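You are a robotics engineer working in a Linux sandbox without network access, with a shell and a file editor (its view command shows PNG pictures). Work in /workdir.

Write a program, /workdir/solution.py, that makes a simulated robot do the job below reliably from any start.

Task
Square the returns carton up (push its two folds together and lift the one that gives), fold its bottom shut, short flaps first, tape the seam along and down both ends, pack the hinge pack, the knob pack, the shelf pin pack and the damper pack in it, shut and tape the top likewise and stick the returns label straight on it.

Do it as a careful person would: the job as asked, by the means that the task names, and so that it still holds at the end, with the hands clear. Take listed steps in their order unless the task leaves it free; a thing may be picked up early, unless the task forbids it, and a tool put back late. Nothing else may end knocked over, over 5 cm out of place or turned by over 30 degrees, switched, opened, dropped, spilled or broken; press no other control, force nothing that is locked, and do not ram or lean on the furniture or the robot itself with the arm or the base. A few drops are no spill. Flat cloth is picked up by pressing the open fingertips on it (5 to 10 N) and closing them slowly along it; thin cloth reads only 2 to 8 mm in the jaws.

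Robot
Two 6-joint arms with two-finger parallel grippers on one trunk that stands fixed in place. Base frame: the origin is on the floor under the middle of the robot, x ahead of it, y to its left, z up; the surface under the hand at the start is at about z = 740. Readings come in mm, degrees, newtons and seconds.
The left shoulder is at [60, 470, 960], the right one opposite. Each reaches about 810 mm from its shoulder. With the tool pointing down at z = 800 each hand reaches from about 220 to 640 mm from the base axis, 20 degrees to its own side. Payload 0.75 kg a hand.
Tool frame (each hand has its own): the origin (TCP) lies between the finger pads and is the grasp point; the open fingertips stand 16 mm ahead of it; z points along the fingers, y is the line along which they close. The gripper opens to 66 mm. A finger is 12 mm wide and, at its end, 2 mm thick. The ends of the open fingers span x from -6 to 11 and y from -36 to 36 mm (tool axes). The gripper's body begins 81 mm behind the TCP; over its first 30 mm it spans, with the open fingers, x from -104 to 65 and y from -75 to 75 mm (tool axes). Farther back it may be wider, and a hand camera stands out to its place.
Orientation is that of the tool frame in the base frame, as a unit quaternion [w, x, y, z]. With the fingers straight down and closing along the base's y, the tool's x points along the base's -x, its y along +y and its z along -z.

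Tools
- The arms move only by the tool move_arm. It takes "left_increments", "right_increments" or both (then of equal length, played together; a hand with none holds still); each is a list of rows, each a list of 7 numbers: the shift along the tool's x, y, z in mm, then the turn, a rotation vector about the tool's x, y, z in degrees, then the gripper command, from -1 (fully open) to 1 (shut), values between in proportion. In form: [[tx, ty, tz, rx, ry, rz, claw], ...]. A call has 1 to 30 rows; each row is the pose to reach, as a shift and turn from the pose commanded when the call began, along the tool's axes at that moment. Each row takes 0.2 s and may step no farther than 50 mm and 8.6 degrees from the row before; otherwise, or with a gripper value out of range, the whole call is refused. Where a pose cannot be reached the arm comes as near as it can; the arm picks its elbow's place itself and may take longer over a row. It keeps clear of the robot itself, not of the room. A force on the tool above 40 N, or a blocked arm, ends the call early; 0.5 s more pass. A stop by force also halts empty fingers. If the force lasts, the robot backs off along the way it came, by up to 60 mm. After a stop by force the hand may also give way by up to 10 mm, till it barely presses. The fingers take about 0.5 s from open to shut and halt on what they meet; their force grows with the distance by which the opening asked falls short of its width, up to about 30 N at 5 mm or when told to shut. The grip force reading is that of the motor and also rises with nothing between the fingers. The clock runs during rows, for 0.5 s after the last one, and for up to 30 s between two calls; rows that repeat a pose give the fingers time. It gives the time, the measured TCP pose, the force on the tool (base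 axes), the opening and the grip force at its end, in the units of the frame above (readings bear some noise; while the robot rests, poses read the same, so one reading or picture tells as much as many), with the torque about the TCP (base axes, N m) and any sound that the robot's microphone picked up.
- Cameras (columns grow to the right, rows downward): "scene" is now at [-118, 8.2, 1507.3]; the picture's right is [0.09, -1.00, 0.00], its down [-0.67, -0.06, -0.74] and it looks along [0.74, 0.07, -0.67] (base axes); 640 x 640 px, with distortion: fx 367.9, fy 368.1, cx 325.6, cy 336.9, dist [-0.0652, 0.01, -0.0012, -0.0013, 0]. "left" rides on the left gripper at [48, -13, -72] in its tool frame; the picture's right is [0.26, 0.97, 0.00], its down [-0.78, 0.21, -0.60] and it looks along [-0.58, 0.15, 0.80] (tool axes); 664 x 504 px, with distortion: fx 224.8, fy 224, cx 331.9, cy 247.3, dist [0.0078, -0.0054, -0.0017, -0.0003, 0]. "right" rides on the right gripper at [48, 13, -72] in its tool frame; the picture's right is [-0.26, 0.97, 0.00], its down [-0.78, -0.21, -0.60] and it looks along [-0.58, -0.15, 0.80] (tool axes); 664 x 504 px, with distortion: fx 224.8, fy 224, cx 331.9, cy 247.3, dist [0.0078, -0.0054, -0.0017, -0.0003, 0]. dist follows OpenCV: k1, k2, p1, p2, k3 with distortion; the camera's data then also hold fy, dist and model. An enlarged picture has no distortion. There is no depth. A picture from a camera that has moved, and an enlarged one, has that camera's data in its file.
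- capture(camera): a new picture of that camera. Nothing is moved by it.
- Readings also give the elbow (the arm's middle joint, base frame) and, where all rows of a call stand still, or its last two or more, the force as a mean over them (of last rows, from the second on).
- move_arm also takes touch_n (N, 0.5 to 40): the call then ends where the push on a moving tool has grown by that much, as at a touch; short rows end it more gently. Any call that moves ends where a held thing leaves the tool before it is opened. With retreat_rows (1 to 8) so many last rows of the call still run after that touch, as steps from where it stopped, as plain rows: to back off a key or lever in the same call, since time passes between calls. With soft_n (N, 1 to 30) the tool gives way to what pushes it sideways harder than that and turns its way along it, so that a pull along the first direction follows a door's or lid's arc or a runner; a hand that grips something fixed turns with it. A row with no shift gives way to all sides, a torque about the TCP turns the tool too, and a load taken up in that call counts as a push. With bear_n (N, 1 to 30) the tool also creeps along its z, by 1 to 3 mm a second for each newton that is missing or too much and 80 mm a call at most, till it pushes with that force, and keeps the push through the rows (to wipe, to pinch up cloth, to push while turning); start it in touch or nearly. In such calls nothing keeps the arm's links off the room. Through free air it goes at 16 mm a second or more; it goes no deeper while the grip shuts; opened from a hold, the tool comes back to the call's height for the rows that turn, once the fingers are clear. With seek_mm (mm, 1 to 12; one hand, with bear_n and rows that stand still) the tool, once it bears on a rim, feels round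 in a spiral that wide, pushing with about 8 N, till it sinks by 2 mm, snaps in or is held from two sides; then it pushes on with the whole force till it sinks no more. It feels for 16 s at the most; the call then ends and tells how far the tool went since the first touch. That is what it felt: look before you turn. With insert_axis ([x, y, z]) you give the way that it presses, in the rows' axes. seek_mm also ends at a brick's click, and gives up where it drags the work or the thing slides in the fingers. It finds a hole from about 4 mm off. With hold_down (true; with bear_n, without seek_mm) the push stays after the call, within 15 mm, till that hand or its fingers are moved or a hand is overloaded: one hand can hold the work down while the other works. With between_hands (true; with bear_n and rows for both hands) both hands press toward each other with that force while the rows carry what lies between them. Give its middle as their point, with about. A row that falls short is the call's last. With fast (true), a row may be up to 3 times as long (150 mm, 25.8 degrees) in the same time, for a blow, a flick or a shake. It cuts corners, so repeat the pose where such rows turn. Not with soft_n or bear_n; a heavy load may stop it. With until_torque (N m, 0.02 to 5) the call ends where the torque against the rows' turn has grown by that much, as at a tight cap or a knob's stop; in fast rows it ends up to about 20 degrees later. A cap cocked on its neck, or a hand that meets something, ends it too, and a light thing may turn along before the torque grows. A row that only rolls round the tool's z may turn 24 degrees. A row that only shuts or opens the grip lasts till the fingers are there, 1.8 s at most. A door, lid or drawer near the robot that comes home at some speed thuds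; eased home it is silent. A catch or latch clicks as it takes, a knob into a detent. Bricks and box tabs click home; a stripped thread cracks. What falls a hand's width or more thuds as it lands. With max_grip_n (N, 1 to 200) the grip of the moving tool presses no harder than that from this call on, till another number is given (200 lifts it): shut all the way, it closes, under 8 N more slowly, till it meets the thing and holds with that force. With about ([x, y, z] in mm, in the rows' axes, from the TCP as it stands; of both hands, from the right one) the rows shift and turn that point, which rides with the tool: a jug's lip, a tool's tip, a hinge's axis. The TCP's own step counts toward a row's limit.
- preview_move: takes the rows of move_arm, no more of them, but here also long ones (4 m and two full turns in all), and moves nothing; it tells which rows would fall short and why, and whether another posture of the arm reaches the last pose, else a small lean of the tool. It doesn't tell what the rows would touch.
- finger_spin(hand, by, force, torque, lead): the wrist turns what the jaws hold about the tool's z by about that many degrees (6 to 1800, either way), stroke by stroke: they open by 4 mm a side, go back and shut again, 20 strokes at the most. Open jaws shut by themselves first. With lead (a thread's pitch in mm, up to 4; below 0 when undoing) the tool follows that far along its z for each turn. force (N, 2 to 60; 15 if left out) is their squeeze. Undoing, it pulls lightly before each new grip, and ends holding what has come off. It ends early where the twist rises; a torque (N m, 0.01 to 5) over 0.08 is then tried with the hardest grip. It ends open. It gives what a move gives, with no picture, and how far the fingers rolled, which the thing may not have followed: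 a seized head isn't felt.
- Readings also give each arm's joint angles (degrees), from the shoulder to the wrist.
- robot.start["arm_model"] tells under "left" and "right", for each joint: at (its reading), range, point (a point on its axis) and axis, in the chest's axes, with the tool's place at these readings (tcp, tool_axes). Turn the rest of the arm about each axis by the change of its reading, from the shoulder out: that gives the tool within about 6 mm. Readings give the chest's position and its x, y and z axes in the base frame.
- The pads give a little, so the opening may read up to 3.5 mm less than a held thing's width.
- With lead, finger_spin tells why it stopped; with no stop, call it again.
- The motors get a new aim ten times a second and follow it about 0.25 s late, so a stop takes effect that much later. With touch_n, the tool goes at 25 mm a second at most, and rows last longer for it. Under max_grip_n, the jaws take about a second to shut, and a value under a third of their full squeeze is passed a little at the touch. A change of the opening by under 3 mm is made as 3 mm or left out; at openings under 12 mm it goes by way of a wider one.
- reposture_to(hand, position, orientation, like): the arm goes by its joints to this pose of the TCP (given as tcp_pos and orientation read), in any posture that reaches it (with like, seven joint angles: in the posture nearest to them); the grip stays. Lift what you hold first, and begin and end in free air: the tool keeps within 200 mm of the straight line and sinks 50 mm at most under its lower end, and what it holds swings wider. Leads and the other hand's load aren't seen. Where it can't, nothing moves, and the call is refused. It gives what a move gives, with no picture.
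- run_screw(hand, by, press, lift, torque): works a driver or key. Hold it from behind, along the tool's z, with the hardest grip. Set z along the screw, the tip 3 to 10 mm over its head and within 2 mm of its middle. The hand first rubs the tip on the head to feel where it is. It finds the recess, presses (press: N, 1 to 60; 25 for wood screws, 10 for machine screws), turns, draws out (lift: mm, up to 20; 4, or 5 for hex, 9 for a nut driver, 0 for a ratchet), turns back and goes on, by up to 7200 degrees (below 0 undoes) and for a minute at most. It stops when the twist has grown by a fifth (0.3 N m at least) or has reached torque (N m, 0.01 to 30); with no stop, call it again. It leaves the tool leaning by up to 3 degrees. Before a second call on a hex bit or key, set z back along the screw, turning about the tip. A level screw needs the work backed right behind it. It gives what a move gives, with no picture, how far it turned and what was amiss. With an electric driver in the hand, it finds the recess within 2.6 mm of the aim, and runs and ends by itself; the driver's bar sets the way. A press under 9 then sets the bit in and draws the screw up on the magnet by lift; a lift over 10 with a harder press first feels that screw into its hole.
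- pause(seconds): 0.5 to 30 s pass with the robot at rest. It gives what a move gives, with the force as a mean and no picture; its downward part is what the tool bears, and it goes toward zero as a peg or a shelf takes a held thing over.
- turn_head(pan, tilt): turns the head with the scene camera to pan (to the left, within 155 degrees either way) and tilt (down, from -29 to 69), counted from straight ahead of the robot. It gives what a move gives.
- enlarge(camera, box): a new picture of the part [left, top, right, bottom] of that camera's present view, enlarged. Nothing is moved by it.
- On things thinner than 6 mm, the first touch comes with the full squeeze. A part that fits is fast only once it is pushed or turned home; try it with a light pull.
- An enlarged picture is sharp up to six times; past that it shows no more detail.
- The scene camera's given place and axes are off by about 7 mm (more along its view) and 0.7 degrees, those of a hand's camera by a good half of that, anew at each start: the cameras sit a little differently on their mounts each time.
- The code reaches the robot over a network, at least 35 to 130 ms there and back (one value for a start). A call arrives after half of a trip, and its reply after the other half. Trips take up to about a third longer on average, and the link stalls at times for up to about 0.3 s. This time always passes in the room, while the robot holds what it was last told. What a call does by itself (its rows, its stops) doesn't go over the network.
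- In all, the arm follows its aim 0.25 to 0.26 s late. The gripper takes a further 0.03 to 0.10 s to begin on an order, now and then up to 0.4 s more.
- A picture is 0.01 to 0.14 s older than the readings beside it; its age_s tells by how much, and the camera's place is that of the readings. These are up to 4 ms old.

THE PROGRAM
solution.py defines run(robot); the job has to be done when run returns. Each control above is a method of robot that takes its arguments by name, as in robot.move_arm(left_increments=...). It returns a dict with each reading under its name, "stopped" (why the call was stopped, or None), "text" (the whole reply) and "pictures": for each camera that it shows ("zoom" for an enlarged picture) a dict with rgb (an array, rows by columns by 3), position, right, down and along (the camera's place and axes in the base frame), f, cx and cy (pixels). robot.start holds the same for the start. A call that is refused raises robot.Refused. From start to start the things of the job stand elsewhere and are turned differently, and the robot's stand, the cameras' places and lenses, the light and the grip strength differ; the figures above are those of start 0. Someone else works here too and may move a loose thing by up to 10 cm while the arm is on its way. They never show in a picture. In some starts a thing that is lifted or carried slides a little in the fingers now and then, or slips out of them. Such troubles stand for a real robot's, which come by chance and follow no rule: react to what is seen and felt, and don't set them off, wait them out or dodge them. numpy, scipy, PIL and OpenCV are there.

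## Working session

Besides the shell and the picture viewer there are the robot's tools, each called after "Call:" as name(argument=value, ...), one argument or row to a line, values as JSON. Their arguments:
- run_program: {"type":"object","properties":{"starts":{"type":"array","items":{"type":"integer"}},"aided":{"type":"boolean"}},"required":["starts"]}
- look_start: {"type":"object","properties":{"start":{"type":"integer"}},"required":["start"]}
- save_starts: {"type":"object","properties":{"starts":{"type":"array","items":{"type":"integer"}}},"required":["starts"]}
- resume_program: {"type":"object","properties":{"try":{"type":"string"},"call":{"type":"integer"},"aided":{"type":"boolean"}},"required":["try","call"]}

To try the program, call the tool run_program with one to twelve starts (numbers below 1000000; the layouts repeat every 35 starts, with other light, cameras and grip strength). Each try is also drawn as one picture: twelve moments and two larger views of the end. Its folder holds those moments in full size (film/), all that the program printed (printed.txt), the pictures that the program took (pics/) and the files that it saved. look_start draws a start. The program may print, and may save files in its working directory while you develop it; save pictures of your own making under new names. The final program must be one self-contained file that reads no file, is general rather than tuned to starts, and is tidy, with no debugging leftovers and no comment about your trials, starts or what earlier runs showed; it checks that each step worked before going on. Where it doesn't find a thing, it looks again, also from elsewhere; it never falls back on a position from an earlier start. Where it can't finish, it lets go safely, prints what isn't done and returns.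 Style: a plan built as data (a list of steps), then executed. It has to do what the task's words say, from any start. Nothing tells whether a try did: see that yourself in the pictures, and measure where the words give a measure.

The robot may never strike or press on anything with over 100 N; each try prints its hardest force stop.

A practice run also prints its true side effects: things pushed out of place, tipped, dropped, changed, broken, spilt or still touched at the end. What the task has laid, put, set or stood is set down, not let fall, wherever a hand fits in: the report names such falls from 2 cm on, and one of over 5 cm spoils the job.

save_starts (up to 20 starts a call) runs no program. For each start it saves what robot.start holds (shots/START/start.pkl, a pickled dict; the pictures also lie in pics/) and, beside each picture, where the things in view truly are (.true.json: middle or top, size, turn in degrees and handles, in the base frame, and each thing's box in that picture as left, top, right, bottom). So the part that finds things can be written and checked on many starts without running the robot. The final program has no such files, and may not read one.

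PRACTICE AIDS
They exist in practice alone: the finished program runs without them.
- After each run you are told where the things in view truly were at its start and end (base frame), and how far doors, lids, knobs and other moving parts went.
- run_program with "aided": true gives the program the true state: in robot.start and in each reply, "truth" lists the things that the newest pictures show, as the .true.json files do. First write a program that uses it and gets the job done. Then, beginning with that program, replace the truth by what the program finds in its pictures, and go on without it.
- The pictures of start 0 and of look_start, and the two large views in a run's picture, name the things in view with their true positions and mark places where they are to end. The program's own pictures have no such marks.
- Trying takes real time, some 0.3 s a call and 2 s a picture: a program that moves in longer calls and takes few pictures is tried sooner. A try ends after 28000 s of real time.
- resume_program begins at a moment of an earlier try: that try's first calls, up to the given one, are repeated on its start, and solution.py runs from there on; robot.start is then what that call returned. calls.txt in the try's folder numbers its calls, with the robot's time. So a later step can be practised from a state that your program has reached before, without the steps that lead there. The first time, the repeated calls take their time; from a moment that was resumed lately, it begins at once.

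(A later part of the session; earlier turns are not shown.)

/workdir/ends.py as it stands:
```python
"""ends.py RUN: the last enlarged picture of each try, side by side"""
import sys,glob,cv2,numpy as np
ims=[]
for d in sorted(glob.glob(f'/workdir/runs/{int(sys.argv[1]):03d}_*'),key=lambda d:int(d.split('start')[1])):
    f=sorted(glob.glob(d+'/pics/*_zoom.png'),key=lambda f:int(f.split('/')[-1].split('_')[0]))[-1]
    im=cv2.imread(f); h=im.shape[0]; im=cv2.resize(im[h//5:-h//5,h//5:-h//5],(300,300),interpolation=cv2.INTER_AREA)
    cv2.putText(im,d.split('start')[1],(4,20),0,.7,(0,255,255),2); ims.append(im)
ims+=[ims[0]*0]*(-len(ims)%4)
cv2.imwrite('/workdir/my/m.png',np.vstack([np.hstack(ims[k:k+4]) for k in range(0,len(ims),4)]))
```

Call:
run_program(
  starts=[245,246,248,253,255,256,257,259,267,271,263,250],
)

```text
start 245: the program ran to its end; ended at 1195 s after 530 calls; force stops 0; side effects: none; picture: runs/081_start245/film.png
truly, at the start (base frame, mm): returns carton middle [450.0, -65.0, 742.0], turned -90.0 degrees; hinge pack middle [348.0, 120.0, 759.0], turned -171.0 degrees; returns carton inside top [405.0, -65.0, 828.0], turned -90.0 degrees; knob pack middle [331.0, 227.0, 758.0], turned 142.0 degrees; shelf pin pack middle [495.0, 147.0, 755.0], turned -100.0 degrees; damper pack middle [528.0, 309.0, 756.0], turned 36.0 degrees; returns label middle [595.0, 180.0, 815.0], turned -90.0 degrees; returns carton left bottom flap middle [360.0, -30.0, 749.0], turned to 0.0 degrees (shut 90.0, open 0.0); returns carton front bottom flap middle [356.0, -65.0, 742.0], turned to 0.0 degrees (shut 90.0, open 0.0); returns carton left wall middle [450.0, -30.0, 749.0], turned to 2.0 degrees (shut 90.0, open 0.0); label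 feeder middle [621.0, 180.0, 777.0], turned -90.0 degrees; returns carton back bottom flap middle [356.0, -235.0, 752.0], turned to 0.0 degrees (shut 90.0, open 0.0); returns carton back wall middle [450.0, -235.0, 752.0], turned to 178.0 degrees (shut 90.0, open 0.0); returns carton left top flap middle [540.0, -30.0, 749.0], turned to 0.0 degrees (shut 90.0, open 0.0); returns carton front top flap middle [544.0, -65.0, 742.0], turned to 0.0 degrees (shut 90.0, open 0.0); returns carton back top flap middle [544.0, -235.0, 752.0], turned to 0.0 degrees (shut 90.0, open 0.0)
truly, at the end (base frame, mm): returns carton middle [447.0, -69.0, 792.0], turned -33.0 degrees; returns label middle [426.0, -107.0, 845.0], turned -122.0 degrees; red tape gun middle [471.0, -526.0, 769.0], turned 11.0 degrees; returns carton back top flap middle [381.0, -182.0, 843.0], turned to 90.1 degrees (shut 90.0, open 0.0); returns carton right top flap middle [467.0, -188.0, 839.0], turned to 90.0 degrees (shut 90.0, open 0.0); returns carton back wall middle [357.0, -218.0, 792.0], turned to 92.3 degrees (shut 90.0, open 0.0); returns carton right wall middle [504.0, -211.0, 792.0], turned to 87.7 degrees (shut 90.0, open 0.0)
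truly, parts that move: returns carton left bottom flap turns from 90 (shut) to 0 (open) degrees: 0 at the start, 0 to 103.3 on the way, 89.7 at the end; returns carton front bottom flap turns from 90 (shut) to 0 (open) degrees: 0 at the start, -1.1 to 90.3 on the way, 90 at the end; returns carton left wall turns from 90 (shut) to 0 (open) degrees: 2 at the start, 2 to 117.5 on the way, 87.7 at the end; returns carton back bottom flap turns from 90 (shut) to 0 (open) degrees: 0 at the start, -1.1 to 90.3 on the way, 90 at the end; returns carton back wall turns from 90 (shut) to 0 (open) degrees: 178 at the start, 62.5 to 178 on the way, 92.3 at the end; returns carton left top flap turns from 90 (shut) to 0 (open) degrees: 0 at the start, 0 to 104.3 on the way, 90 at the end; returns carton front top flap turns from 90 (shut) to 0 (open) degrees: 0 at the start, -0.1 to 90.3 on the way, 90.3 at the end; returns carton back top flap turns from 90 (shut) to 0 (open) degrees: 0 at the start, -1.9 to 90.3 on the way, 90.1 at the end
tape the top: a move ended early (stopped in row 25 (right hand): the held thing left the tool; the commanded pose is now the measured one)
Done.

start 246: the program ran to its end; ended at 1135 s after 498 calls; force stops 0; side effects: none; picture: runs/081_start246/film.png
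truly, at the start (base frame, mm): hinge pack middle [349.0, 91.0, 759.0], turned -108.0 degrees; returns carton inside top [390.0, -152.0, 828.0], turned -85.0 degrees; knob pack middle [336.0, 215.0, 758.0], turned 22.0 degrees; shelf pin pack middle [470.0, 78.0, 755.0], turned 24.0 degrees; damper pack middle [534.0, 251.0, 756.0], turned 80.0 degrees; returns label middle [619.0, 117.0, 815.0], turned -98.0 degrees; returns carton left bottom flap middle [342.0, -121.0, 749.0], turned to 0.0 degrees (shut 90.0, open 0.0); returns carton front bottom flap middle [341.0, -156.0, 742.0], turned to 0.0 degrees (shut 90.0, open 0.0); returns carton left wall middle [431.0, -114.0, 749.0], turned to 2.0 degrees (shut 90.0, open 0.0); returns carton back bottom flap middle [355.0, -326.0, 752.0], turned to 0.0 degrees (shut 90.0, open 0.0); returns carton left top flap middle [521.0, -106.0, 749.0], turned to 0.0 degrees (shut 90.0, open 0.0); returns carton front top flap middle [528.0, -141.0, 742.0], turned to 0.0 degrees (shut 90.0, open 0.0); returns carton back wall middle [448.0, -318.0, 752.0], turned to 178.0 degrees (shut 90.0, open 0.0); returns carton back top flap middle [542.0, -310.0, 752.0], turned to 0.0 degrees (shut 90.0, open 0.0)
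truly, at the end (base frame, mm): returns carton middle [443.0, -63.0, 792.0], turned -34.0 degrees; returns label middle [421.0, -102.0, 845.0], turned -124.0 degrees; red tape gun middle [470.0, -578.0, 769.0], turned 11.0 degrees; returns carton back top flap middle [375.0, -175.0, 843.0], turned to 90.1 degrees (shut 90.0, open 0.0); returns carton right top flap middle [461.0, -183.0, 839.0], turned to 90.0 degrees (shut 90.0, open 0.0); returns carton back wall middle [350.0, -210.0, 792.0], turned to 92.3 degrees (shut 90.0, open 0.0); returns carton right wall middle [497.0, -206.0, 792.0], turned to 87.7 degrees (shut 90.0, open 0.0)
truly, parts that move: returns carton left bottom flap turns from 90 (shut) to 0 (open) degrees: 0 at the start, 0 to 104.3 on the way, 89.7 at the end; returns carton front bottom flap turns from 90 (shut) to 0 (open) degrees: 0 at the start, -0.9 to 90.3 on the way, 90 at the end; returns carton left wall turns from 90 (shut) to 0 (open) degrees: 2 at the start, 2 to 118.7 on the way, 87.7 at the end; returns carton back bottom flap turns from 90 (shut) to 0 (open) degrees: 0 at the start, -1 to 90.3 on the way, 90 at the end; returns carton left top flap turns from 90 (shut) to 0 (open) degrees: 0 at the start, 0 to 104.7 on the way, 90 at the end; returns carton front top flap turns from 90 (shut) to 0 (open) degrees: 0 at the start, 0 to 90.3 on the way, 90.3 at the end; returns carton back wall turns from 90 (shut) to 0 (open) degrees: 178 at the start, 61.3 to 178 on the way, 92.3 at the end; returns carton back top flap turns from 90 (shut) to 0 (open) degrees: 0 at the start, -2 to 90.3 on the way, 90.1 at the end
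Done.

start 248: the program ran to its end; ended at 1204 s after 544 calls; force stops 0; side effects: none; picture: runs/081_start248/film.png
truly, at the start (base frame, mm): returns carton middle [359.0, -182.0, 742.0], turned -79.0 degrees; hinge pack middle [302.0, 74.0, 759.0], turned 171.0 degrees; returns carton inside top [316.0, -190.0, 828.0], turned -79.0 degrees; knob pack middle [288.0, 230.0, 758.0], turned -104.0 degrees; shelf pin pack middle [472.0, 35.0, 755.0], turned -146.0 degrees; damper pack middle [421.0, 130.0, 756.0], turned -74.0 degrees; returns label middle [547.0, 151.0, 815.0], turned -85.0 degrees; returns carton left wall middle [353.0, -148.0, 749.0], turned to 2.0 degrees (shut 90.0, open 0.0); returns carton left top flap middle [441.0, -131.0, 749.0], turned to 0.0 degrees (shut 90.0, open 0.0); returns carton left bottom flap middle [264.0, -164.0, 749.0], turned to 0.0 degrees (shut 90.0, open 0.0); returns carton front top flap middle [451.0, -164.0, 742.0], turned to 0.0 degrees (shut 90.0, open 0.0); returns carton front bottom flap middle [267.0, -200.0, 742.0], turned to 0.0 degrees (shut 90.0, open 0.0); returns carton back wall middle [391.0, -349.0, 752.0], turned to 178.0 degrees (shut 90.0, open 0.0); returns carton back top flap middle [483.0, -331.0, 752.0], turned to 0.0 degrees (shut 90.0, open 0.0); returns carton back bottom flap middle [299.0, -367.0, 752.0], turned to 0.0 degrees (shut 90.0, open 0.0); label feeder middle [573.0, 153.0, 777.0], turned -85.0 degrees
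truly, at the end (base frame, mm): returns carton middle [437.0, -73.0, 792.0], turned -35.0 degrees; returns label middle [413.0, -113.0, 845.0], turned -124.0 degrees; red tape gun middle [420.0, -626.0, 769.0], turned 10.0 degrees; returns carton back top flap middle [368.0, -184.0, 843.0], turned to 90.1 degrees (shut 90.0, open 0.0); returns carton right top flap middle [454.0, -193.0, 839.0], turned to 90.0 degrees (shut 90.0, open 0.0); returns carton back wall middle [343.0, -220.0, 792.0], turned to 92.3 degrees (shut 90.0, open 0.0); returns carton right wall middle [490.0, -216.0, 792.0], turned to 87.7 degrees (shut 90.0, open 0.0)
truly, parts that move: returns carton left wall turns from 90 (shut) to 0 (open) degrees: 2 at the start, 2 to 119.7 on the way, 87.7 at the end; returns carton left top flap turns from 90 (shut) to 0 (open) degrees: 0 at the start, 0 to 104.1 on the way, 90 at the end; returns carton left bottom flap turns from 90 (shut) to 0 (open) degrees: 0 at the start, -0.2 to 103.1 on the way, 89.7 at the end; returns carton front top flap turns from 90 (shut) to 0 (open) degrees: 0 at the start, -0.1 to 90.3 on the way, 90.3 at the end; returns carton front bottom flap turns from 90 (shut) to 0 (open) degrees: 0 at the start, -1.1 to 90.3 on the way, 90 at the end; returns carton back wall turns from 90 (shut) to 0 (open) degrees: 178 at the start, 60.3 to 178 on the way, 92.3 at the end; returns carton back top flap turns from 90 (shut) to 0 (open) degrees: 0 at the start, -1.8 to 90.3 on the way, 90.1 at the end; returns carton back bottom flap turns from 90 (shut) to 0 (open) degrees: 0 at the start, -0.9 to 90.3 on the way, 90 at the end
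make room for the carton: a move ended early (stopped in row 5 (left hand): the held thing left the tool; the commanded pose is now the measured one)
Done.

start 253: the program ran to its end; ended at 1203 s after 524 calls; force stops 0; side effects: none; picture: runs/081_start253/film.png
truly, at the start (base frame, mm): returns carton middle [487.0, -149.0, 742.0], turned -87.0 degrees; hinge pack middle [317.0, 81.0, 759.0], turned -83.0 degrees; returns carton inside top [443.0, -151.0, 828.0], turned -87.0 degrees; knob pack middle [522.0, 242.0, 758.0], turned -86.0 degrees; shelf pin pack middle [512.0, 63.0, 755.0], turned -154.0 degrees; damper pack middle [398.0, 224.0, 756.0], turned -142.0 degrees; returns label middle [632.0, 89.0, 815.0], turned -78.0 degrees; returns carton left bottom flap middle [396.0, -118.0, 749.0], turned to 0.0 degrees (shut 90.0, open 0.0); returns carton front bottom flap middle [393.0, -153.0, 742.0], turned to 0.0 degrees (shut 90.0, open 0.0); returns carton left wall middle [485.0, -114.0, 749.0], turned to 2.0 degrees (shut 90.0, open 0.0); returns carton back bottom flap middle [401.0, -323.0, 752.0], turned to 0.0 degrees (shut 90.0, open 0.0); returns carton left top flap middle [575.0, -110.0, 749.0], turned to 0.0 degrees (shut 90.0, open 0.0); returns carton back wall middle [495.0, -318.0, 752.0], turned to 178.0 degrees (shut 90.0, open 0.0); returns carton front top flap middle [581.0, -145.0, 742.0], turned to 0.0 degrees (shut 90.0, open 0.0); returns carton back top flap middle [589.0, -314.0, 752.0], turned to 0.0 degrees (shut 90.0, open 0.0); label feeder middle [657.0, 94.0, 777.0], turned -78.0 degrees
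truly, at the end (base frame, mm): returns carton middle [448.0, -74.0, 792.0], turned -34.0 degrees; returns label middle [425.0, -112.0, 845.0], turned -124.0 degrees; red tape gun middle [478.0, -577.0, 769.0], turned 10.0 degrees; returns carton back top flap middle [380.0, -185.0, 843.0], turned to 90.2 degrees (shut 90.0, open 0.0); returns carton right top flap middle [466.0, -193.0, 839.0], turned to 90.0 degrees (shut 90.0, open 0.0); returns carton back wall middle [356.0, -221.0, 792.0], turned to 92.3 degrees (shut 90.0, open 0.0); returns carton right wall middle [503.0, -216.0, 792.0], turned to 87.7 degrees (shut 90.0, open 0.0)
truly, parts that move: returns carton left bottom flap turns from 90 (shut) to 0 (open) degrees: 0 at the start, 0 to 103.4 on the way, 89.7 at the end; returns carton front bottom flap turns from 90 (shut) to 0 (open) degrees: 0 at the start, -0.9 to 90.3 on the way, 90 at the end; returns carton left wall turns from 90 (shut) to 0 (open) degrees: 2 at the start, 2 to 117.9 on the way, 87.7 at the end; returns carton back bottom flap turns from 90 (shut) to 0 (open) degrees: 0 at the start, -1.2 to 90.3 on the way, 90 at the end; returns carton left top flap turns from 90 (shut) to 0 (open) degrees: 0 at the start, 0 to 104.3 on the way, 90 at the end; returns carton back wall turns from 90 (shut) to 0 (open) degrees: 178 at the start, 62.1 to 178 on the way, 92.3 at the end; returns carton front top flap turns from 90 (shut) to 0 (open) degrees: 0 at the start, 0 to 90.3 on the way, 90.3 at the end; returns carton back top flap turns from 90 (shut) to 0 (open) degrees: 0 at the start, -2.3 to 90.3 on the way, 90.2 at the end
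make room for the carton: the hinge pack has been moved
Done.

start 255: the program ran to its end; ended at 1182 s after 525 calls; force stops 0; side effects: none; picture: runs/081_start255/film.png
truly, at the start (base frame, mm): returns carton middle [428.0, -266.0, 742.0], turned -92.0 degrees; hinge pack middle [339.0, 68.0, 759.0], turned 68.0 degrees; returns carton inside top [383.0, -264.0, 828.0], turned -92.0 degrees; knob pack middle [457.0, 52.0, 758.0], turned -38.0 degrees; shelf pin pack middle [464.0, -65.0, 755.0], turned -96.0 degrees; damper pack middle [366.0, 195.0, 756.0], turned -137.0 degrees; returns label middle [586.0, 58.0, 815.0], turned -106.0 degrees; returns carton left bottom flap middle [339.0, -227.0, 749.0], turned to 0.0 degrees (shut 90.0, open 0.0); returns carton front bottom flap middle [334.0, -262.0, 742.0], turned to 0.0 degrees (shut 90.0, open 0.0); returns carton left wall middle [429.0, -231.0, 749.0], turned to 2.0 degrees (shut 90.0, open 0.0); returns carton back bottom flap middle [328.0, -432.0, 752.0], turned to 0.0 degrees (shut 90.0, open 0.0); returns carton back wall middle [421.0, -435.0, 752.0], turned to 178.0 degrees (shut 90.0, open 0.0); returns carton left top flap middle [519.0, -234.0, 749.0], turned to 0.0 degrees (shut 90.0, open 0.0); returns carton front top flap middle [522.0, -269.0, 742.0], turned to 0.0 degrees (shut 90.0, open 0.0); returns carton back top flap middle [515.0, -439.0, 752.0], turned to 0.0 degrees (shut 90.0, open 0.0); label feeder middle [611.0, 51.0, 777.0], turned -106.0 degrees
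truly, at the end (base frame, mm): returns carton middle [445.0, -70.0, 792.0], turned -35.0 degrees; returns label middle [422.0, -108.0, 845.0], turned -125.0 degrees; returns carton back top flap middle [375.0, -181.0, 843.0], turned to 90.2 degrees (shut 90.0, open 0.0); returns carton right top flap middle [461.0, -190.0, 839.0], turned to 90.0 degrees (shut 90.0, open 0.0); returns carton back wall middle [350.0, -216.0, 792.0], turned to 92.3 degrees (shut 90.0, open 0.0); red tape gun middle [468.0, -675.0, 769.0], turned 11.0 degrees; returns carton right wall middle [497.0, -213.0, 792.0], turned to 87.7 degrees (shut 90.0, open 0.0)
truly, parts that move: returns carton left bottom flap turns from 90 (shut) to 0 (open) degrees: 0 at the start, 0 to 103.8 on the way, 89.7 at the end; returns carton front bottom flap turns from 90 (shut) to 0 (open) degrees: 0 at the start, -0.1 to 90.3 on the way, 90 at the end; returns carton left wall turns from 90 (shut) to 0 (open) degrees: 2 at the start, 2 to 119.3 on the way, 87.7 at the end; returns carton back bottom flap turns from 90 (shut) to 0 (open) degrees: 0 at the start, -0.1 to 90.3 on the way, 90 at the end; returns carton back wall turns from 90 (shut) to 0 (open) degrees: 178 at the start, 60.7 to 178 on the way, 92.3 at the end; returns carton left top flap turns from 90 (shut) to 0 (open) degrees: 0 at the start, 0 to 104.4 on the way, 90 at the end; returns carton front top flap turns from 90 (shut) to 0 (open) degrees: 0 at the start, -0.2 to 90.3 on the way, 90.3 at the end; returns carton back top flap turns from 90 (shut) to 0 (open) degrees: 0 at the start, -2.1 to 90.3 on the way, 90.2 at the end
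make room for the carton: the shelf pin pack has been moved
Done.

start 256: the program ran to its end; ended at 1284 s after 571 calls; force stops 0; side effects: none; picture: runs/081_start256/film.png
truly, at the start (base frame, mm): returns carton middle [379.0, -227.0, 742.0], turned -64.0 degrees; hinge pack middle [405.0, 9.0, 759.0], turned -138.0 degrees; returns carton inside top [339.0, -246.0, 828.0], turned -64.0 degrees; knob pack middle [401.0, 157.0, 758.0], turned -152.0 degrees; shelf pin pack middle [516.0, -5.0, 755.0], turned -99.0 degrees; damper pack middle [578.0, -130.0, 756.0], turned -52.0 degrees; returns label middle [598.0, 37.0, 815.0], turned -89.0 degrees; returns carton back bottom flap middle [369.0, -421.0, 752.0], turned to 0.0 degrees (shut 90.0, open 0.0); returns carton back wall middle [453.0, -380.0, 752.0], turned to 178.0 degrees (shut 90.0, open 0.0); returns carton back top flap middle [537.0, -338.0, 752.0], turned to 0.0 degrees (shut 90.0, open 0.0); returns carton front bottom flap middle [294.0, -268.0, 742.0], turned to 0.0 degrees (shut 90.0, open 0.0); returns carton left bottom flap middle [282.0, -235.0, 749.0], turned to 0.0 degrees (shut 90.0, open 0.0); returns carton left wall middle [363.0, -195.0, 749.0], turned to 2.0 degrees (shut 90.0, open 0.0); returns carton left top flap middle [444.0, -156.0, 749.0], turned to 0.0 degrees (shut 90.0, open 0.0); returns carton front top flap middle [463.0, -186.0, 742.0], turned to 0.0 degrees (shut 90.0, open 0.0); label feeder middle [624.0, 38.0, 777.0], turned -89.0 degrees
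truly, at the end (base frame, mm): returns carton middle [446.0, -64.0, 792.0], turned -34.0 degrees; returns label middle [423.0, -103.0, 845.0], turned -123.0 degrees; returns carton back top flap middle [377.0, -175.0, 843.0], turned to 90.1 degrees (shut 90.0, open 0.0); returns carton right top flap middle [464.0, -183.0, 839.0], turned to 90.0 degrees (shut 90.0, open 0.0); returns carton back wall middle [353.0, -211.0, 792.0], turned to 92.3 degrees (shut 90.0, open 0.0); red tape gun middle [471.0, -681.0, 769.0], turned 9.0 degrees; returns carton right wall middle [500.0, -206.0, 792.0], turned to 87.7 degrees (shut 90.0, open 0.0)
truly, parts that move: returns carton back bottom flap turns from 90 (shut) to 0 (open) degrees: 0 at the start, -1.5 to 90.3 on the way, 90 at the end; returns carton back wall turns from 90 (shut) to 0 (open) degrees: 178 at the start, 61 to 178 on the way, 92.3 at the end; returns carton back top flap turns from 90 (shut) to 0 (open) degrees: 0 at the start, -1.7 to 90.3 on the way, 90.1 at the end; returns carton front bottom flap turns from 90 (shut) to 0 (open) degrees: 0 at the start, -1.5 to 90.3 on the way, 90 at the end; returns carton left bottom flap turns from 90 (shut) to 0 (open) degrees: 0 at the start, 0 to 103.1 on the way, 89.7 at the end; returns carton left wall turns from 90 (shut) to 0 (open) degrees: 2 at the start, 2 to 119 on the way, 87.7 at the end; returns carton left top flap turns from 90 (shut) to 0 (open) degrees: 0 at the start, 0 to 104.4 on the way, 90 at the end; returns carton front top flap turns from 90 (shut) to 0 (open) degrees: 0 at the start, 0 to 90.3 on the way, 90.3 at the end
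make room for the carton: the right hand feels nothing under it
Done.

start 257: the program ran to its end; ended at 1143 s after 517 calls; force stops 0; side effects: none; picture: runs/081_start257/film.png
truly, at the start (base frame, mm): returns carton middle [400.0, -165.0, 742.0], turned -90.0 degrees; hinge pack middle [295.0, 40.0, 759.0], turned -91.0 degrees; returns carton inside top [355.0, -165.0, 828.0], turned -90.0 degrees; knob pack middle [351.0, 221.0, 758.0], turned 0.0 degrees; shelf pin pack middle [591.0, -42.0, 755.0], turned 61.0 degrees; damper pack middle [476.0, 210.0, 756.0], turned 116.0 degrees; returns label middle [545.0, 80.0, 815.0], turned -90.0 degrees; returns carton left wall middle [400.0, -130.0, 749.0], turned to 2.0 degrees (shut 90.0, open 0.0); returns carton left bottom flap middle [310.0, -130.0, 749.0], turned to 0.0 degrees (shut 90.0, open 0.0); returns carton front bottom flap middle [306.0, -165.0, 742.0], turned to 0.0 degrees (shut 90.0, open 0.0); returns carton left top flap middle [490.0, -130.0, 749.0], turned to 0.0 degrees (shut 90.0, open 0.0); returns carton front top flap middle [494.0, -165.0, 742.0], turned to 0.0 degrees (shut 90.0, open 0.0); returns carton back wall middle [400.0, -335.0, 752.0], turned to 178.0 degrees (shut 90.0, open 0.0); returns carton back bottom flap middle [306.0, -335.0, 752.0], turned to 0.0 degrees (shut 90.0, open 0.0); returns carton back top flap middle [494.0, -335.0, 752.0], turned to 0.0 degrees (shut 90.0, open 0.0); label feeder middle [571.0, 80.0, 777.0], turned -90.0 degrees
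truly, at the end (base frame, mm): returns carton middle [443.0, -72.0, 792.0], turned -34.0 degrees; returns label middle [420.0, -109.0, 845.0], turned -123.0 degrees; red tape gun middle [425.0, -627.0, 769.0], turned 10.0 degrees; returns carton back top flap middle [376.0, -183.0, 843.0], turned to 90.2 degrees (shut 90.0, open 0.0); returns carton right top flap middle [462.0, -191.0, 839.0], turned to 90.0 degrees (shut 90.0, open 0.0); returns carton back wall middle [351.0, -219.0, 792.0], turned to 92.3 degrees (shut 90.0, open 0.0); returns carton right wall middle [498.0, -214.0, 792.0], turned to 87.7 degrees (shut 90.0, open 0.0)
truly, parts that move: returns carton left wall turns from 90 (shut) to 0 (open) degrees: 2 at the start, 2 to 117.7 on the way, 87.7 at the end; returns carton left bottom flap turns from 90 (shut) to 0 (open) degrees: 0 at the start, 0 to 103.3 on the way, 89.7 at the end; returns carton front bottom flap turns from 90 (shut) to 0 (open) degrees: 0 at the start, -1.5 to 90.3 on the way, 90 at the end; returns carton left top flap turns from 90 (shut) to 0 (open) degrees: 0 at the start, 0 to 104.1 on the way, 90 at the end; returns carton front top flap turns from 90 (shut) to 0 (open) degrees: 0 at the start, 0 to 90.3 on the way, 90.3 at the end; returns carton back wall turns from 90 (shut) to 0 (open) degrees: 178 at the start, 62.3 to 178 on the way, 92.3 at the end; returns carton back bottom flap turns from 90 (shut) to 0 (open) degrees: 0 at the start, -1.5 to 90.3 on the way, 90 at the end; returns carton back top flap turns from 90 (shut) to 0 (open) degrees: 0 at the start, -1.2 to 90.3 on the way, 90.2 at the end
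make room for the carton: the fingers have missed the shelf pin pack
Done.

start 259: the program ran to its end; ended at 1091 s after 477 calls; force stops 0; side effects: none; picture: runs/081_start259/film.png
truly, at the start (base frame, mm): returns carton middle [400.0, -115.0, 742.0], turned -90.0 degrees; hinge pack middle [270.0, 161.0, 759.0], turned -75.0 degrees; returns carton inside top [355.0, -115.0, 828.0], turned -90.0 degrees; knob pack middle [466.0, 259.0, 758.0], turned 76.0 degrees; shelf pin pack middle [359.0, 46.0, 755.0], turned 170.0 degrees; damper pack middle [374.0, 211.0, 756.0], turned -47.0 degrees; returns label middle [545.0, 130.0, 815.0], turned -90.0 degrees; returns carton left bottom flap middle [310.0, -80.0, 749.0], turned to 0.0 degrees (shut 90.0, open 0.0); returns carton front bottom flap middle [306.0, -115.0, 742.0], turned to 0.0 degrees (shut 90.0, open 0.0); returns carton left wall middle [400.0, -80.0, 749.0], turned to 2.0 degrees (shut 90.0, open 0.0); returns carton left top flap middle [490.0, -80.0, 749.0], turned to 0.0 degrees (shut 90.0, open 0.0); returns carton back bottom flap middle [306.0, -285.0, 752.0], turned to 0.0 degrees (shut 90.0, open 0.0); returns carton front top flap middle [494.0, -115.0, 742.0], turned to 0.0 degrees (shut 90.0, open 0.0); returns carton back wall middle [400.0, -285.0, 752.0], turned to 178.0 degrees (shut 90.0, open 0.0); label feeder middle [571.0, 130.0, 777.0], turned -90.0 degrees; returns carton back top flap middle [494.0, -285.0, 752.0], turned to 0.0 degrees (shut 90.0, open 0.0)
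truly, at the end (base frame, mm): returns carton middle [440.0, -71.0, 792.0], turned -35.0 degrees; returns label middle [419.0, -107.0, 845.0], turned -124.0 degrees; red tape gun middle [427.0, -576.0, 769.0], turned 10.0 degrees; returns carton back top flap middle [370.0, -181.0, 843.0], turned to 90.1 degrees (shut 90.0, open 0.0); returns carton right top flap middle [456.0, -190.0, 839.0], turned to 90.0 degrees (shut 90.0, open 0.0); returns carton back wall middle [345.0, -216.0, 792.0], turned to 92.3 degrees (shut 90.0, open 0.0); returns carton right wall middle [492.0, -214.0, 792.0], turned to 87.7 degrees (shut 90.0, open 0.0)
truly, parts that move: returns carton left bottom flap turns from 90 (shut) to 0 (open) degrees: 0 at the start, 0 to 105 on the way, 89.7 at the end; returns carton front bottom flap turns from 90 (shut) to 0 (open) degrees: 0 at the start, -0.8 to 90.3 on the way, 90 at the end; returns carton left wall turns from 90 (shut) to 0 (open) degrees: 2 at the start, 2 to 118.9 on the way, 87.7 at the end; returns carton left top flap turns from 90 (shut) to 0 (open) degrees: 0 at the start, 0 to 104.5 on the way, 90 at the end; returns carton back bottom flap turns from 90 (shut) to 0 (open) degrees: 0 at the start, -0.5 to 90.3 on the way, 90 at the end; returns carton front top flap turns from 90 (shut) to 0 (open) degrees: 0 at the start, 0 to 90.3 on the way, 90.3 at the end; returns carton back wall turns from 90 (shut) to 0 (open) degrees: 178 at the start, 61.1 to 178 on the way, 92.3 at the end; returns carton back top flap turns from 90 (shut) to 0 (open) degrees: 0 at the start, -2.2 to 90.3 on the way, 90.1 at the end
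Done.

start 267: the program ran to its end; ended at 1224 s after 529 calls; force stops 0; side effects: none; picture: runs/081_start267/film.png
truly, at the start (base frame, mm): returns carton middle [346.0, -146.0, 742.0], turned -84.0 degrees; hinge pack middle [348.0, 95.0, 759.0], turned 26.0 degrees; returns carton inside top [302.0, -151.0, 828.0], turned -84.0 degrees; knob pack middle [345.0, 240.0, 758.0], turned 84.0 degrees; shelf pin pack middle [521.0, 0.0, 755.0], turned 69.0 degrees; damper pack middle [465.0, 197.0, 756.0], turned 36.0 degrees; returns label middle [636.0, 156.0, 815.0], turned -126.0 degrees; returns carton left wall middle [343.0, -111.0, 749.0], turned to 2.0 degrees (shut 90.0, open 0.0); returns carton left bottom flap middle [253.0, -121.0, 749.0], turned to 0.0 degrees (shut 90.0, open 0.0); returns carton left top flap middle [432.0, -102.0, 749.0], turned to 0.0 degrees (shut 90.0, open 0.0); returns carton front bottom flap middle [253.0, -156.0, 742.0], turned to 0.0 degrees (shut 90.0, open 0.0); returns carton front top flap middle [439.0, -137.0, 742.0], turned to 0.0 degrees (shut 90.0, open 0.0); returns carton back wall middle [363.0, -315.0, 752.0], turned to 178.0 degrees (shut 90.0, open 0.0); returns carton back bottom flap middle [270.0, -325.0, 752.0], turned to 0.0 degrees (shut 90.0, open 0.0); returns carton back top flap middle [457.0, -306.0, 752.0], turned to 0.0 degrees (shut 90.0, open 0.0); label feeder middle [657.0, 140.0, 777.0], turned -126.0 degrees
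truly, at the end (base frame, mm): returns carton middle [441.0, -66.0, 792.0], turned -35.0 degrees; returns label middle [416.0, -107.0, 845.0], turned -124.0 degrees; red tape gun middle [470.0, -577.0, 769.0], turned 10.0 degrees; returns carton back top flap middle [372.0, -176.0, 843.0], turned to 90.1 degrees (shut 90.0, open 0.0); returns carton right top flap middle [458.0, -185.0, 839.0], turned to 90.0 degrees (shut 90.0, open 0.0); returns carton back wall middle [347.0, -212.0, 792.0], turned to 92.3 degrees (shut 90.0, open 0.0); returns carton right wall middle [494.0, -208.0, 792.0], turned to 87.7 degrees (shut 90.0, open 0.0)
truly, parts that move: returns carton left wall turns from 90 (shut) to 0 (open) degrees: 2 at the start, 2 to 118 on the way, 87.7 at the end; returns carton left bottom flap turns from 90 (shut) to 0 (open) degrees: 0 at the start, 0 to 104.3 on the way, 89.7 at the end; returns carton left top flap turns from 90 (shut) to 0 (open) degrees: 0 at the start, 0 to 104.5 on the way, 90 at the end; returns carton front bottom flap turns from 90 (shut) to 0 (open) degrees: 0 at the start, -1.5 to 90.3 on the way, 90 at the end; returns carton front top flap turns from 90 (shut) to 0 (open) degrees: 0 at the start, 0 to 90.3 on the way, 90.3 at the end; returns carton back wall turns from 90 (shut) to 0 (open) degrees: 178 at the start, 62 to 178 on the way, 92.3 at the end; returns carton back bottom flap turns from 90 (shut) to 0 (open) degrees: 0 at the start, -1.5 to 90.3 on the way, 90 at the end; returns carton back top flap turns from 90 (shut) to 0 (open) degrees: 0 at the start, -1.9 to 90.3 on the way, 90.1 at the end
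pack the hinge pack: a move ended early (stopped in row 5 (left hand): the held thing left the tool; the commanded pose is now the measured one)
Done.

start 271: the program ran to its end; ended at 844 s after 443 calls; force stops 0; side effects: none; picture: runs/081_start271/film.png
truly, at the start (base frame, mm): returns carton middle [389.0, -148.0, 742.0], turned -78.0 degrees; hinge pack middle [260.0, 86.0, 759.0], turned -161.0 degrees; returns carton inside top [345.0, -157.0, 828.0], turned -78.0 degrees; knob pack middle [254.0, 245.0, 758.0], turned 4.0 degrees; shelf pin pack middle [380.0, 37.0, 755.0], turned 119.0 degrees; damper pack middle [364.0, 250.0, 756.0], turned 9.0 degrees; returns label middle [556.0, 18.0, 815.0], turned -76.0 degrees; returns carton left bottom flap middle [293.0, -132.0, 749.0], turned to 0.0 degrees (shut 90.0, open 0.0); returns carton front bottom flap middle [297.0, -167.0, 742.0], turned to 0.0 degrees (shut 90.0, open 0.0); returns carton left wall middle [382.0, -114.0, 749.0], turned to 2.0 degrees (shut 90.0, open 0.0); label feeder middle [581.0, 24.0, 777.0], turned -76.0 degrees; returns carton left top flap middle [470.0, -95.0, 749.0], turned to 0.0 degrees (shut 90.0, open 0.0); returns carton back bottom flap middle [331.0, -333.0, 752.0], turned to 0.0 degrees (shut 90.0, open 0.0); returns carton front top flap middle [481.0, -129.0, 742.0], turned to 0.0 degrees (shut 90.0, open 0.0); returns carton back wall middle [423.0, -314.0, 752.0], turned to 178.0 degrees (shut 90.0, open 0.0); returns carton back top flap middle [515.0, -295.0, 752.0], turned to 0.0 degrees (shut 90.0, open 0.0)
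truly, at the end (base frame, mm): returns carton middle [391.0, -115.0, 792.0], turned -160.0 degrees; hinge pack middle [373.0, -6.0, 765.0], turned -92.0 degrees; returns carton inside top [362.0, -34.0, 748.0], turned -160.0 degrees; knob pack middle [443.0, 306.0, 758.0], turned -45.0 degrees; shelf pin pack middle [503.0, 216.0, 755.0], turned -90.0 degrees; damper pack middle [364.0, 250.0, 756.0], turned 9.0 degrees; returns label middle [556.0, 18.0, 815.0], turned -76.0 degrees; red tape gun middle [370.0, -630.0, 769.0], turned 13.0 degrees; returns carton front top flap middle [391.0, -116.0, 886.0], turned to -1.3 degrees (shut 90.0, open 0.0)
truly, parts that move: returns carton left bottom flap turns from 90 (shut) to 0 (open) degrees: 0 at the start, 0 to 104.4 on the way, 89.9 at the end; returns carton front bottom flap turns from 90 (shut) to 0 (open) degrees: 0 at the start, -1.3 to 90.3 on the way, 90.1 at the end; returns carton left wall turns from 90 (shut) to 0 (open) degrees: 2 at the start, 2 to 117 on the way, 87.7 at the end; returns carton left top flap turns from 90 (shut) to 0 (open) degrees: 0 at the start, -1.3 to 0.9 on the way, 0.9 at the end; returns carton back bottom flap turns from 90 (shut) to 0 (open) degrees: 0 at the start, -1.5 to 90.3 on the way, 90.1 at the end; returns carton front top flap turns from 90 (shut) to 0 (open) degrees: 0 at the start, -6.1 to 4.6 on the way, -1.3 at the end; returns carton back wall turns from 90 (shut) to 0 (open) degrees: 178 at the start, 63.1 to 178 on the way, 92.3 at the end; returns carton back top flap turns from 90 (shut) to 0 (open) degrees: 0 at the start, -2.5 to 3 on the way, -1.4 at the end
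pack the hinge pack: there is no way to put the hinge pack in the carton
pack the hinge pack: the hinge pack has been moved
pack the knob pack: there is no way to put the knob pack in the carton
letting go: the left hand cannot work at [372. -34. 988.]
pack the knob pack: the left hand cannot work at [372. -34. 988.]
letting go: the left hand cannot work at [372. -34. 988.]
pack the knob pack: the left hand cannot work at [372. -34. 988.]
letting go: the left hand cannot work at [372. -34. 988.]
pack the knob pack: the left hand cannot work at [372. -34. 988.]
letting go: the left hand cannot work at [372. -34. 988.]
pack the knob pack: the left hand cannot work at [372. -34. 988.]
letting go: the left hand cannot work at [372. -34. 988.]
pack the knob pack: the left hand cannot work at [372. -34. 988.]
letting go: the left hand cannot work at [372. -34. 988.]
Not done: pack the knob pack; pack the shelf pin pack; pack the damper pack; fold the short flaps of the top in; fold the far long flap of the top over them; fold the near long flap of the top over them; press the top shut; turn the top's seam toward the tape gun; tape the top; stick the label on; take the hands away

start 263: the program ran to its end; ended at 1200 s after 539 calls; force stops 0; side effects: none; picture: runs/081_start263/film.png
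truly, at the start (base frame, mm): returns carton middle [381.0, -175.0, 742.0], turned -83.0 degrees; hinge pack middle [309.0, 39.0, 759.0], turned -56.0 degrees; returns carton inside top [336.0, -180.0, 828.0], turned -83.0 degrees; knob pack middle [304.0, 246.0, 758.0], turned 48.0 degrees; shelf pin pack middle [565.0, -82.0, 755.0], turned -104.0 degrees; damper pack middle [450.0, 114.0, 756.0], turned -118.0 degrees; returns label middle [572.0, 127.0, 815.0], turned -122.0 degrees; returns carton left wall middle [376.0, -140.0, 749.0], turned to 2.0 degrees (shut 90.0, open 0.0); returns carton left bottom flap middle [287.0, -151.0, 749.0], turned to 0.0 degrees (shut 90.0, open 0.0); returns carton front bottom flap middle [288.0, -186.0, 742.0], turned to 0.0 degrees (shut 90.0, open 0.0); returns carton left top flap middle [466.0, -129.0, 749.0], turned to 0.0 degrees (shut 90.0, open 0.0); returns carton front top flap middle [474.0, -163.0, 742.0], turned to 0.0 degrees (shut 90.0, open 0.0); returns carton back wall middle [401.0, -343.0, 752.0], turned to 178.0 degrees (shut 90.0, open 0.0); returns carton back bottom flap middle [308.0, -355.0, 752.0], turned to 0.0 degrees (shut 90.0, open 0.0); returns carton back top flap middle [495.0, -332.0, 752.0], turned to 0.0 degrees (shut 90.0, open 0.0); label feeder middle [594.0, 114.0, 777.0], turned -122.0 degrees
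truly, at the end (base frame, mm): returns carton middle [442.0, -61.0, 792.0], turned -34.0 degrees; returns label middle [422.0, -103.0, 845.0], turned -124.0 degrees; red tape gun middle [418.0, -624.0, 769.0], turned 12.0 degrees; returns carton back top flap middle [375.0, -173.0, 843.0], turned to 90.1 degrees (shut 90.0, open 0.0); returns carton right top flap middle [461.0, -180.0, 839.0], turned to 90.0 degrees (shut 90.0, open 0.0); returns carton back wall middle [350.0, -208.0, 792.0], turned to 92.3 degrees (shut 90.0, open 0.0); returns carton right wall middle [497.0, -203.0, 792.0], turned to 87.7 degrees (shut 90.0, open 0.0)
truly, parts that move: returns carton left wall turns from 90 (shut) to 0 (open) degrees: 2 at the start, 2 to 118.4 on the way, 87.7 at the end; returns carton left bottom flap turns from 90 (shut) to 0 (open) degrees: 0 at the start, 0 to 103.8 on the way, 89.7 at the end; returns carton front bottom flap turns from 90 (shut) to 0 (open) degrees: 0 at the start, -0.6 to 90.3 on the way, 90 at the end; returns carton left top flap turns from 90 (shut) to 0 (open) degrees: 0 at the start, 0 to 104.2 on the way, 90 at the end; returns carton front top flap turns from 90 (shut) to 0 (open) degrees: 0 at the start, 0 to 90.3 on the way, 90.3 at the end; returns carton back wall turns from 90 (shut) to 0 (open) degrees: 178 at the start, 61.6 to 178 on the way, 92.3 at the end; returns carton back bottom flap turns from 90 (shut) to 0 (open) degrees: 0 at the start, -0.7 to 90.3 on the way, 90 at the end; returns carton back top flap turns from 90 (shut) to 0 (open) degrees: 0 at the start, -1.9 to 90.3 on the way, 90.1 at the end
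make room for the carton: a move ended early (stopped in row 6 (right hand): the held thing left the tool; the commanded pose is now the measured one)
Done.

start 250: the program ran to its end; ended at 526 s after 269 calls; force stops 0; side effects: none; picture: runs/081_start250/film.png
truly, at the start (base frame, mm): returns carton middle [417.0, -259.0, 742.0], turned -61.0 degrees; hinge pack middle [401.0, -61.0, 759.0], turned -106.0 degrees; returns carton inside top [378.0, -280.0, 828.0], turned -61.0 degrees; knob pack middle [385.0, 107.0, 758.0], turned 51.0 degrees; shelf pin pack middle [579.0, -103.0, 755.0], turned -94.0 degrees; damper pack middle [585.0, -16.0, 756.0], turned -90.0 degrees; returns label middle [665.0, -126.0, 815.0], turned -84.0 degrees; returns carton left bottom flap middle [321.0, -271.0, 749.0], turned to 0.0 degrees (shut 90.0, open 0.0); returns carton left wall middle [400.0, -228.0, 749.0], turned to 2.0 degrees (shut 90.0, open 0.0); returns carton front bottom flap middle [335.0, -304.0, 742.0], turned to 0.0 degrees (shut 90.0, open 0.0); returns carton left top flap middle [479.0, -185.0, 749.0], turned to 0.0 degrees (shut 90.0, open 0.0); returns carton front top flap middle [499.0, -214.0, 742.0], turned to 0.0 degrees (shut 90.0, open 0.0); returns carton back bottom flap middle [417.0, -453.0, 752.0], turned to 0.0 degrees (shut 90.0, open 0.0); returns carton back wall middle [499.0, -408.0, 752.0], turned to 178.0 degrees (shut 90.0, open 0.0); returns carton back top flap middle [581.0, -362.0, 752.0], turned to 0.0 degrees (shut 90.0, open 0.0); label feeder middle [690.0, -124.0, 777.0], turned -84.0 degrees
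truly, at the end (base frame, mm): returns carton middle [417.0, -259.0, 742.0], turned -61.0 degrees; hinge pack middle [361.0, 306.0, 759.0], turned 91.0 degrees; returns carton inside top [378.0, -280.0, 828.0], turned -61.0 degrees; knob pack middle [286.0, 308.0, 758.0], turned -90.0 degrees; shelf pin pack middle [450.0, 308.0, 755.0], turned 90.0 degrees; damper pack middle [659.0, -19.0, 756.0], turned -91.0 degrees; returns label middle [665.0, -126.0, 815.0], turned -84.0 degrees; returns carton back bottom flap middle [417.0, -453.0, 752.0], turned to 0.0 degrees (shut 90.0, open 0.0); returns carton back wall middle [499.0, -408.0, 752.0], turned to 178.0 degrees (shut 90.0, open 0.0); returns carton front bottom flap middle [335.0, -304.0, 742.0], turned to 0.0 degrees (shut 90.0, open 0.0); returns carton left bottom flap middle [321.0, -271.0, 749.0], turned to 0.0 degrees (shut 90.0, open 0.0); returns carton back top flap middle [581.0, -362.0, 752.0], turned to 0.0 degrees (shut 90.0, open 0.0); returns carton right top flap middle [595.0, -395.0, 745.0], turned to -0.0 degrees (shut 90.0, open 0.0); returns carton left wall middle [400.0, -228.0, 749.0], turned to 2.0 degrees (shut 90.0, open 0.0)
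truly, parts that move: returns carton left bottom flap turns from 90 (shut) to 0 (open) degrees: 0 at the start, 0 to 0 on the way, 0 at the end; returns carton left wall turns from 90 (shut) to 0 (open) degrees: 2 at the start, 2 to 2 on the way, 2 at the end; returns carton front bottom flap turns from 90 (shut) to 0 (open) degrees: 0 at the start, 0 to 0 on the way, 0 at the end; returns carton left top flap turns from 90 (shut) to 0 (open) degrees: 0 at the start, 0 to 0 on the way, 0 at the end; returns carton front top flap turns from 90 (shut) to 0 (open) degrees: 0 at the start, 0 to 0 on the way, 0 at the end; returns carton back bottom flap turns from 90 (shut) to 0 (open) degrees: 0 at the start, 0 to 0 on the way, 0 at the end; returns carton back wall turns from 90 (shut) to 0 (open) degrees: 178 at the start, 178 to 178 on the way, 178 at the end; returns carton back top flap turns from 90 (shut) to 0 (open) degrees: 0 at the start, 0 to 0 on the way, 0 at the end
make room for the carton: packs still lie in the way
make room for the carton: the right hand feels nothing under it
make room for the carton: there is no way to move the damper pack aside
make room for the carton: there is no way to move the damper pack aside
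make room for the carton: there is no way to move the damper pack aside
make room for the carton: there is no way to move the damper pack aside
Not done: make room for the carton; draw the flat carton within reach; square the carton up; stand it bottom up; fold the short flaps of the bottom in; fold the far long flap of the bottom over them; fold the near long flap of the bottom over them; press the bottom shut; turn the bottom's seam toward the tape gun; tape the bottom; see that there is still room; slide the carton to where it can be turned over; turn it upright; pack the hinge pack; pack the knob pack; pack the shelf pin pack; pack the damper pack; fold the short flaps of the top in; fold the far long flap of the top over them; fold the near long flap of the top over them; press the top shut; turn the top's seam toward the tape gun; tape the top; stick the label on; take the hands away
```

```bash
cd /workdir && python3 ends.py 81; ls runs/081_start271/pics | grep png | tr '\n' ' ' | tail -c 900; echo; sed -n 1,3p runs/081_start271/calls.txt | cut -c1-300; ls runs/081_start250/pics | grep png | tr '\n' ' '
```

```text
g 304_zoom.png 311_zoom.png 314_zoom.png 315_zoom.png 316_zoom.png 320_left.png 322_left.png 323_left.png 324_right.png 325_zoom.png 327_left.png 335_left.png 336_zoom.png 339_left.png 347_left.png 348_zoom.png 350_left.png 358_left.png 363_zoom.png 364_zoom.png 366_left.png 367_zoom.png 368_left.png 369_zoom.png 370_left.png 371_zoom.png 372_left.png 373_zoom.png 374_left.png 375_zoom.png 379_left.png 383_zoom.png 384_zoom.png 386_left.png 387_zoom.png 388_left.png 389_zoom.png 390_left.png 391_zoom.png 392_left.png 393_zoom.png 394_left.png 395_zoom.png 399_left.png 408_left.png 409_zoom.png 411_left.png 422_left.png 423_zoom.png 425_left.png 433_left.png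 434_zoom.png 436_left.png 444_left.png 445_zoom.png 448_left.png 456_left.png 460_zoom.png 461_zoom.png 466_zoom.png 467_zoom.png 472_zoom.png 473_zoom.png 478_zoom.png 479_zoom.png 485_zoom.png 486_zoom.png 491_zoom.png 492_zoom.png 
1 0.8 s reposture_to
2 1.5 s reposture_to
3 4.9 s move_arm
000_left.png 000_right.png 000_scene.png 006_scene.png 007_zoom.png 008_zoom.png 012_left.png 015_left.png 017_left.png 020_left.png 022_left.png 026_left.png 033_right.png 037_right.png 040_right.png 043_right.png 045_right.png 048_right.png 050_zoom.png 051_zoom.png 052_zoom.png 055_left.png 065_left.png 068_zoom.png 070_left.png 082_left.png 084_zoom.png 092_right.png 094_zoom.png 101_right.png 104_zoom.png 111_right.png 113_zoom.png 120_right.png 123_zoom.png 130_right.png 132_zoom.png 139_right.png 142_zoom.png 148_right.png 151_zoom.png 157_right.png 160_zoom.png 166_right.png 169_zoom.png 175_right.png 178_zoom.png 184_right.png 187_zoom.png 193_right.png 195_zoom.png 202_right.png 204_zoom.png 211_right.png 215_zoom.png 216_zoom.png 217_zoom.png 218_zoom.png 219_zoom.png 220_zoom.png 223_zoom.png 235_zoom.png 236_zoom.png 237_zoom.png 238_zoom.png 239_zoom.png 240_zoom.png 243_zoom.png 250_right.png 252_zoom.png 254_left.png 264_left.png 266_zoom.png 269_zoom.png 270_zoom.png 271_zoom.png 272_zoom.png 273_zoom.png 274_zoom.png 277_zoom.png 280_zoom.png 281_zoom.png 282_zoom.png 283_zoom.png 284_zoom.png 285_zoom.png 288_zoom.png 291_zoom.png 292_zoom.png 293_zoom.png 294_zoom.png 295_zoom.png 297_zoom.png 300_zoom.png 303_zoom.png 304_zoom.png 305_zoom.png 306_zoom.png 307_zoom.png 308_zoom.png 
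```

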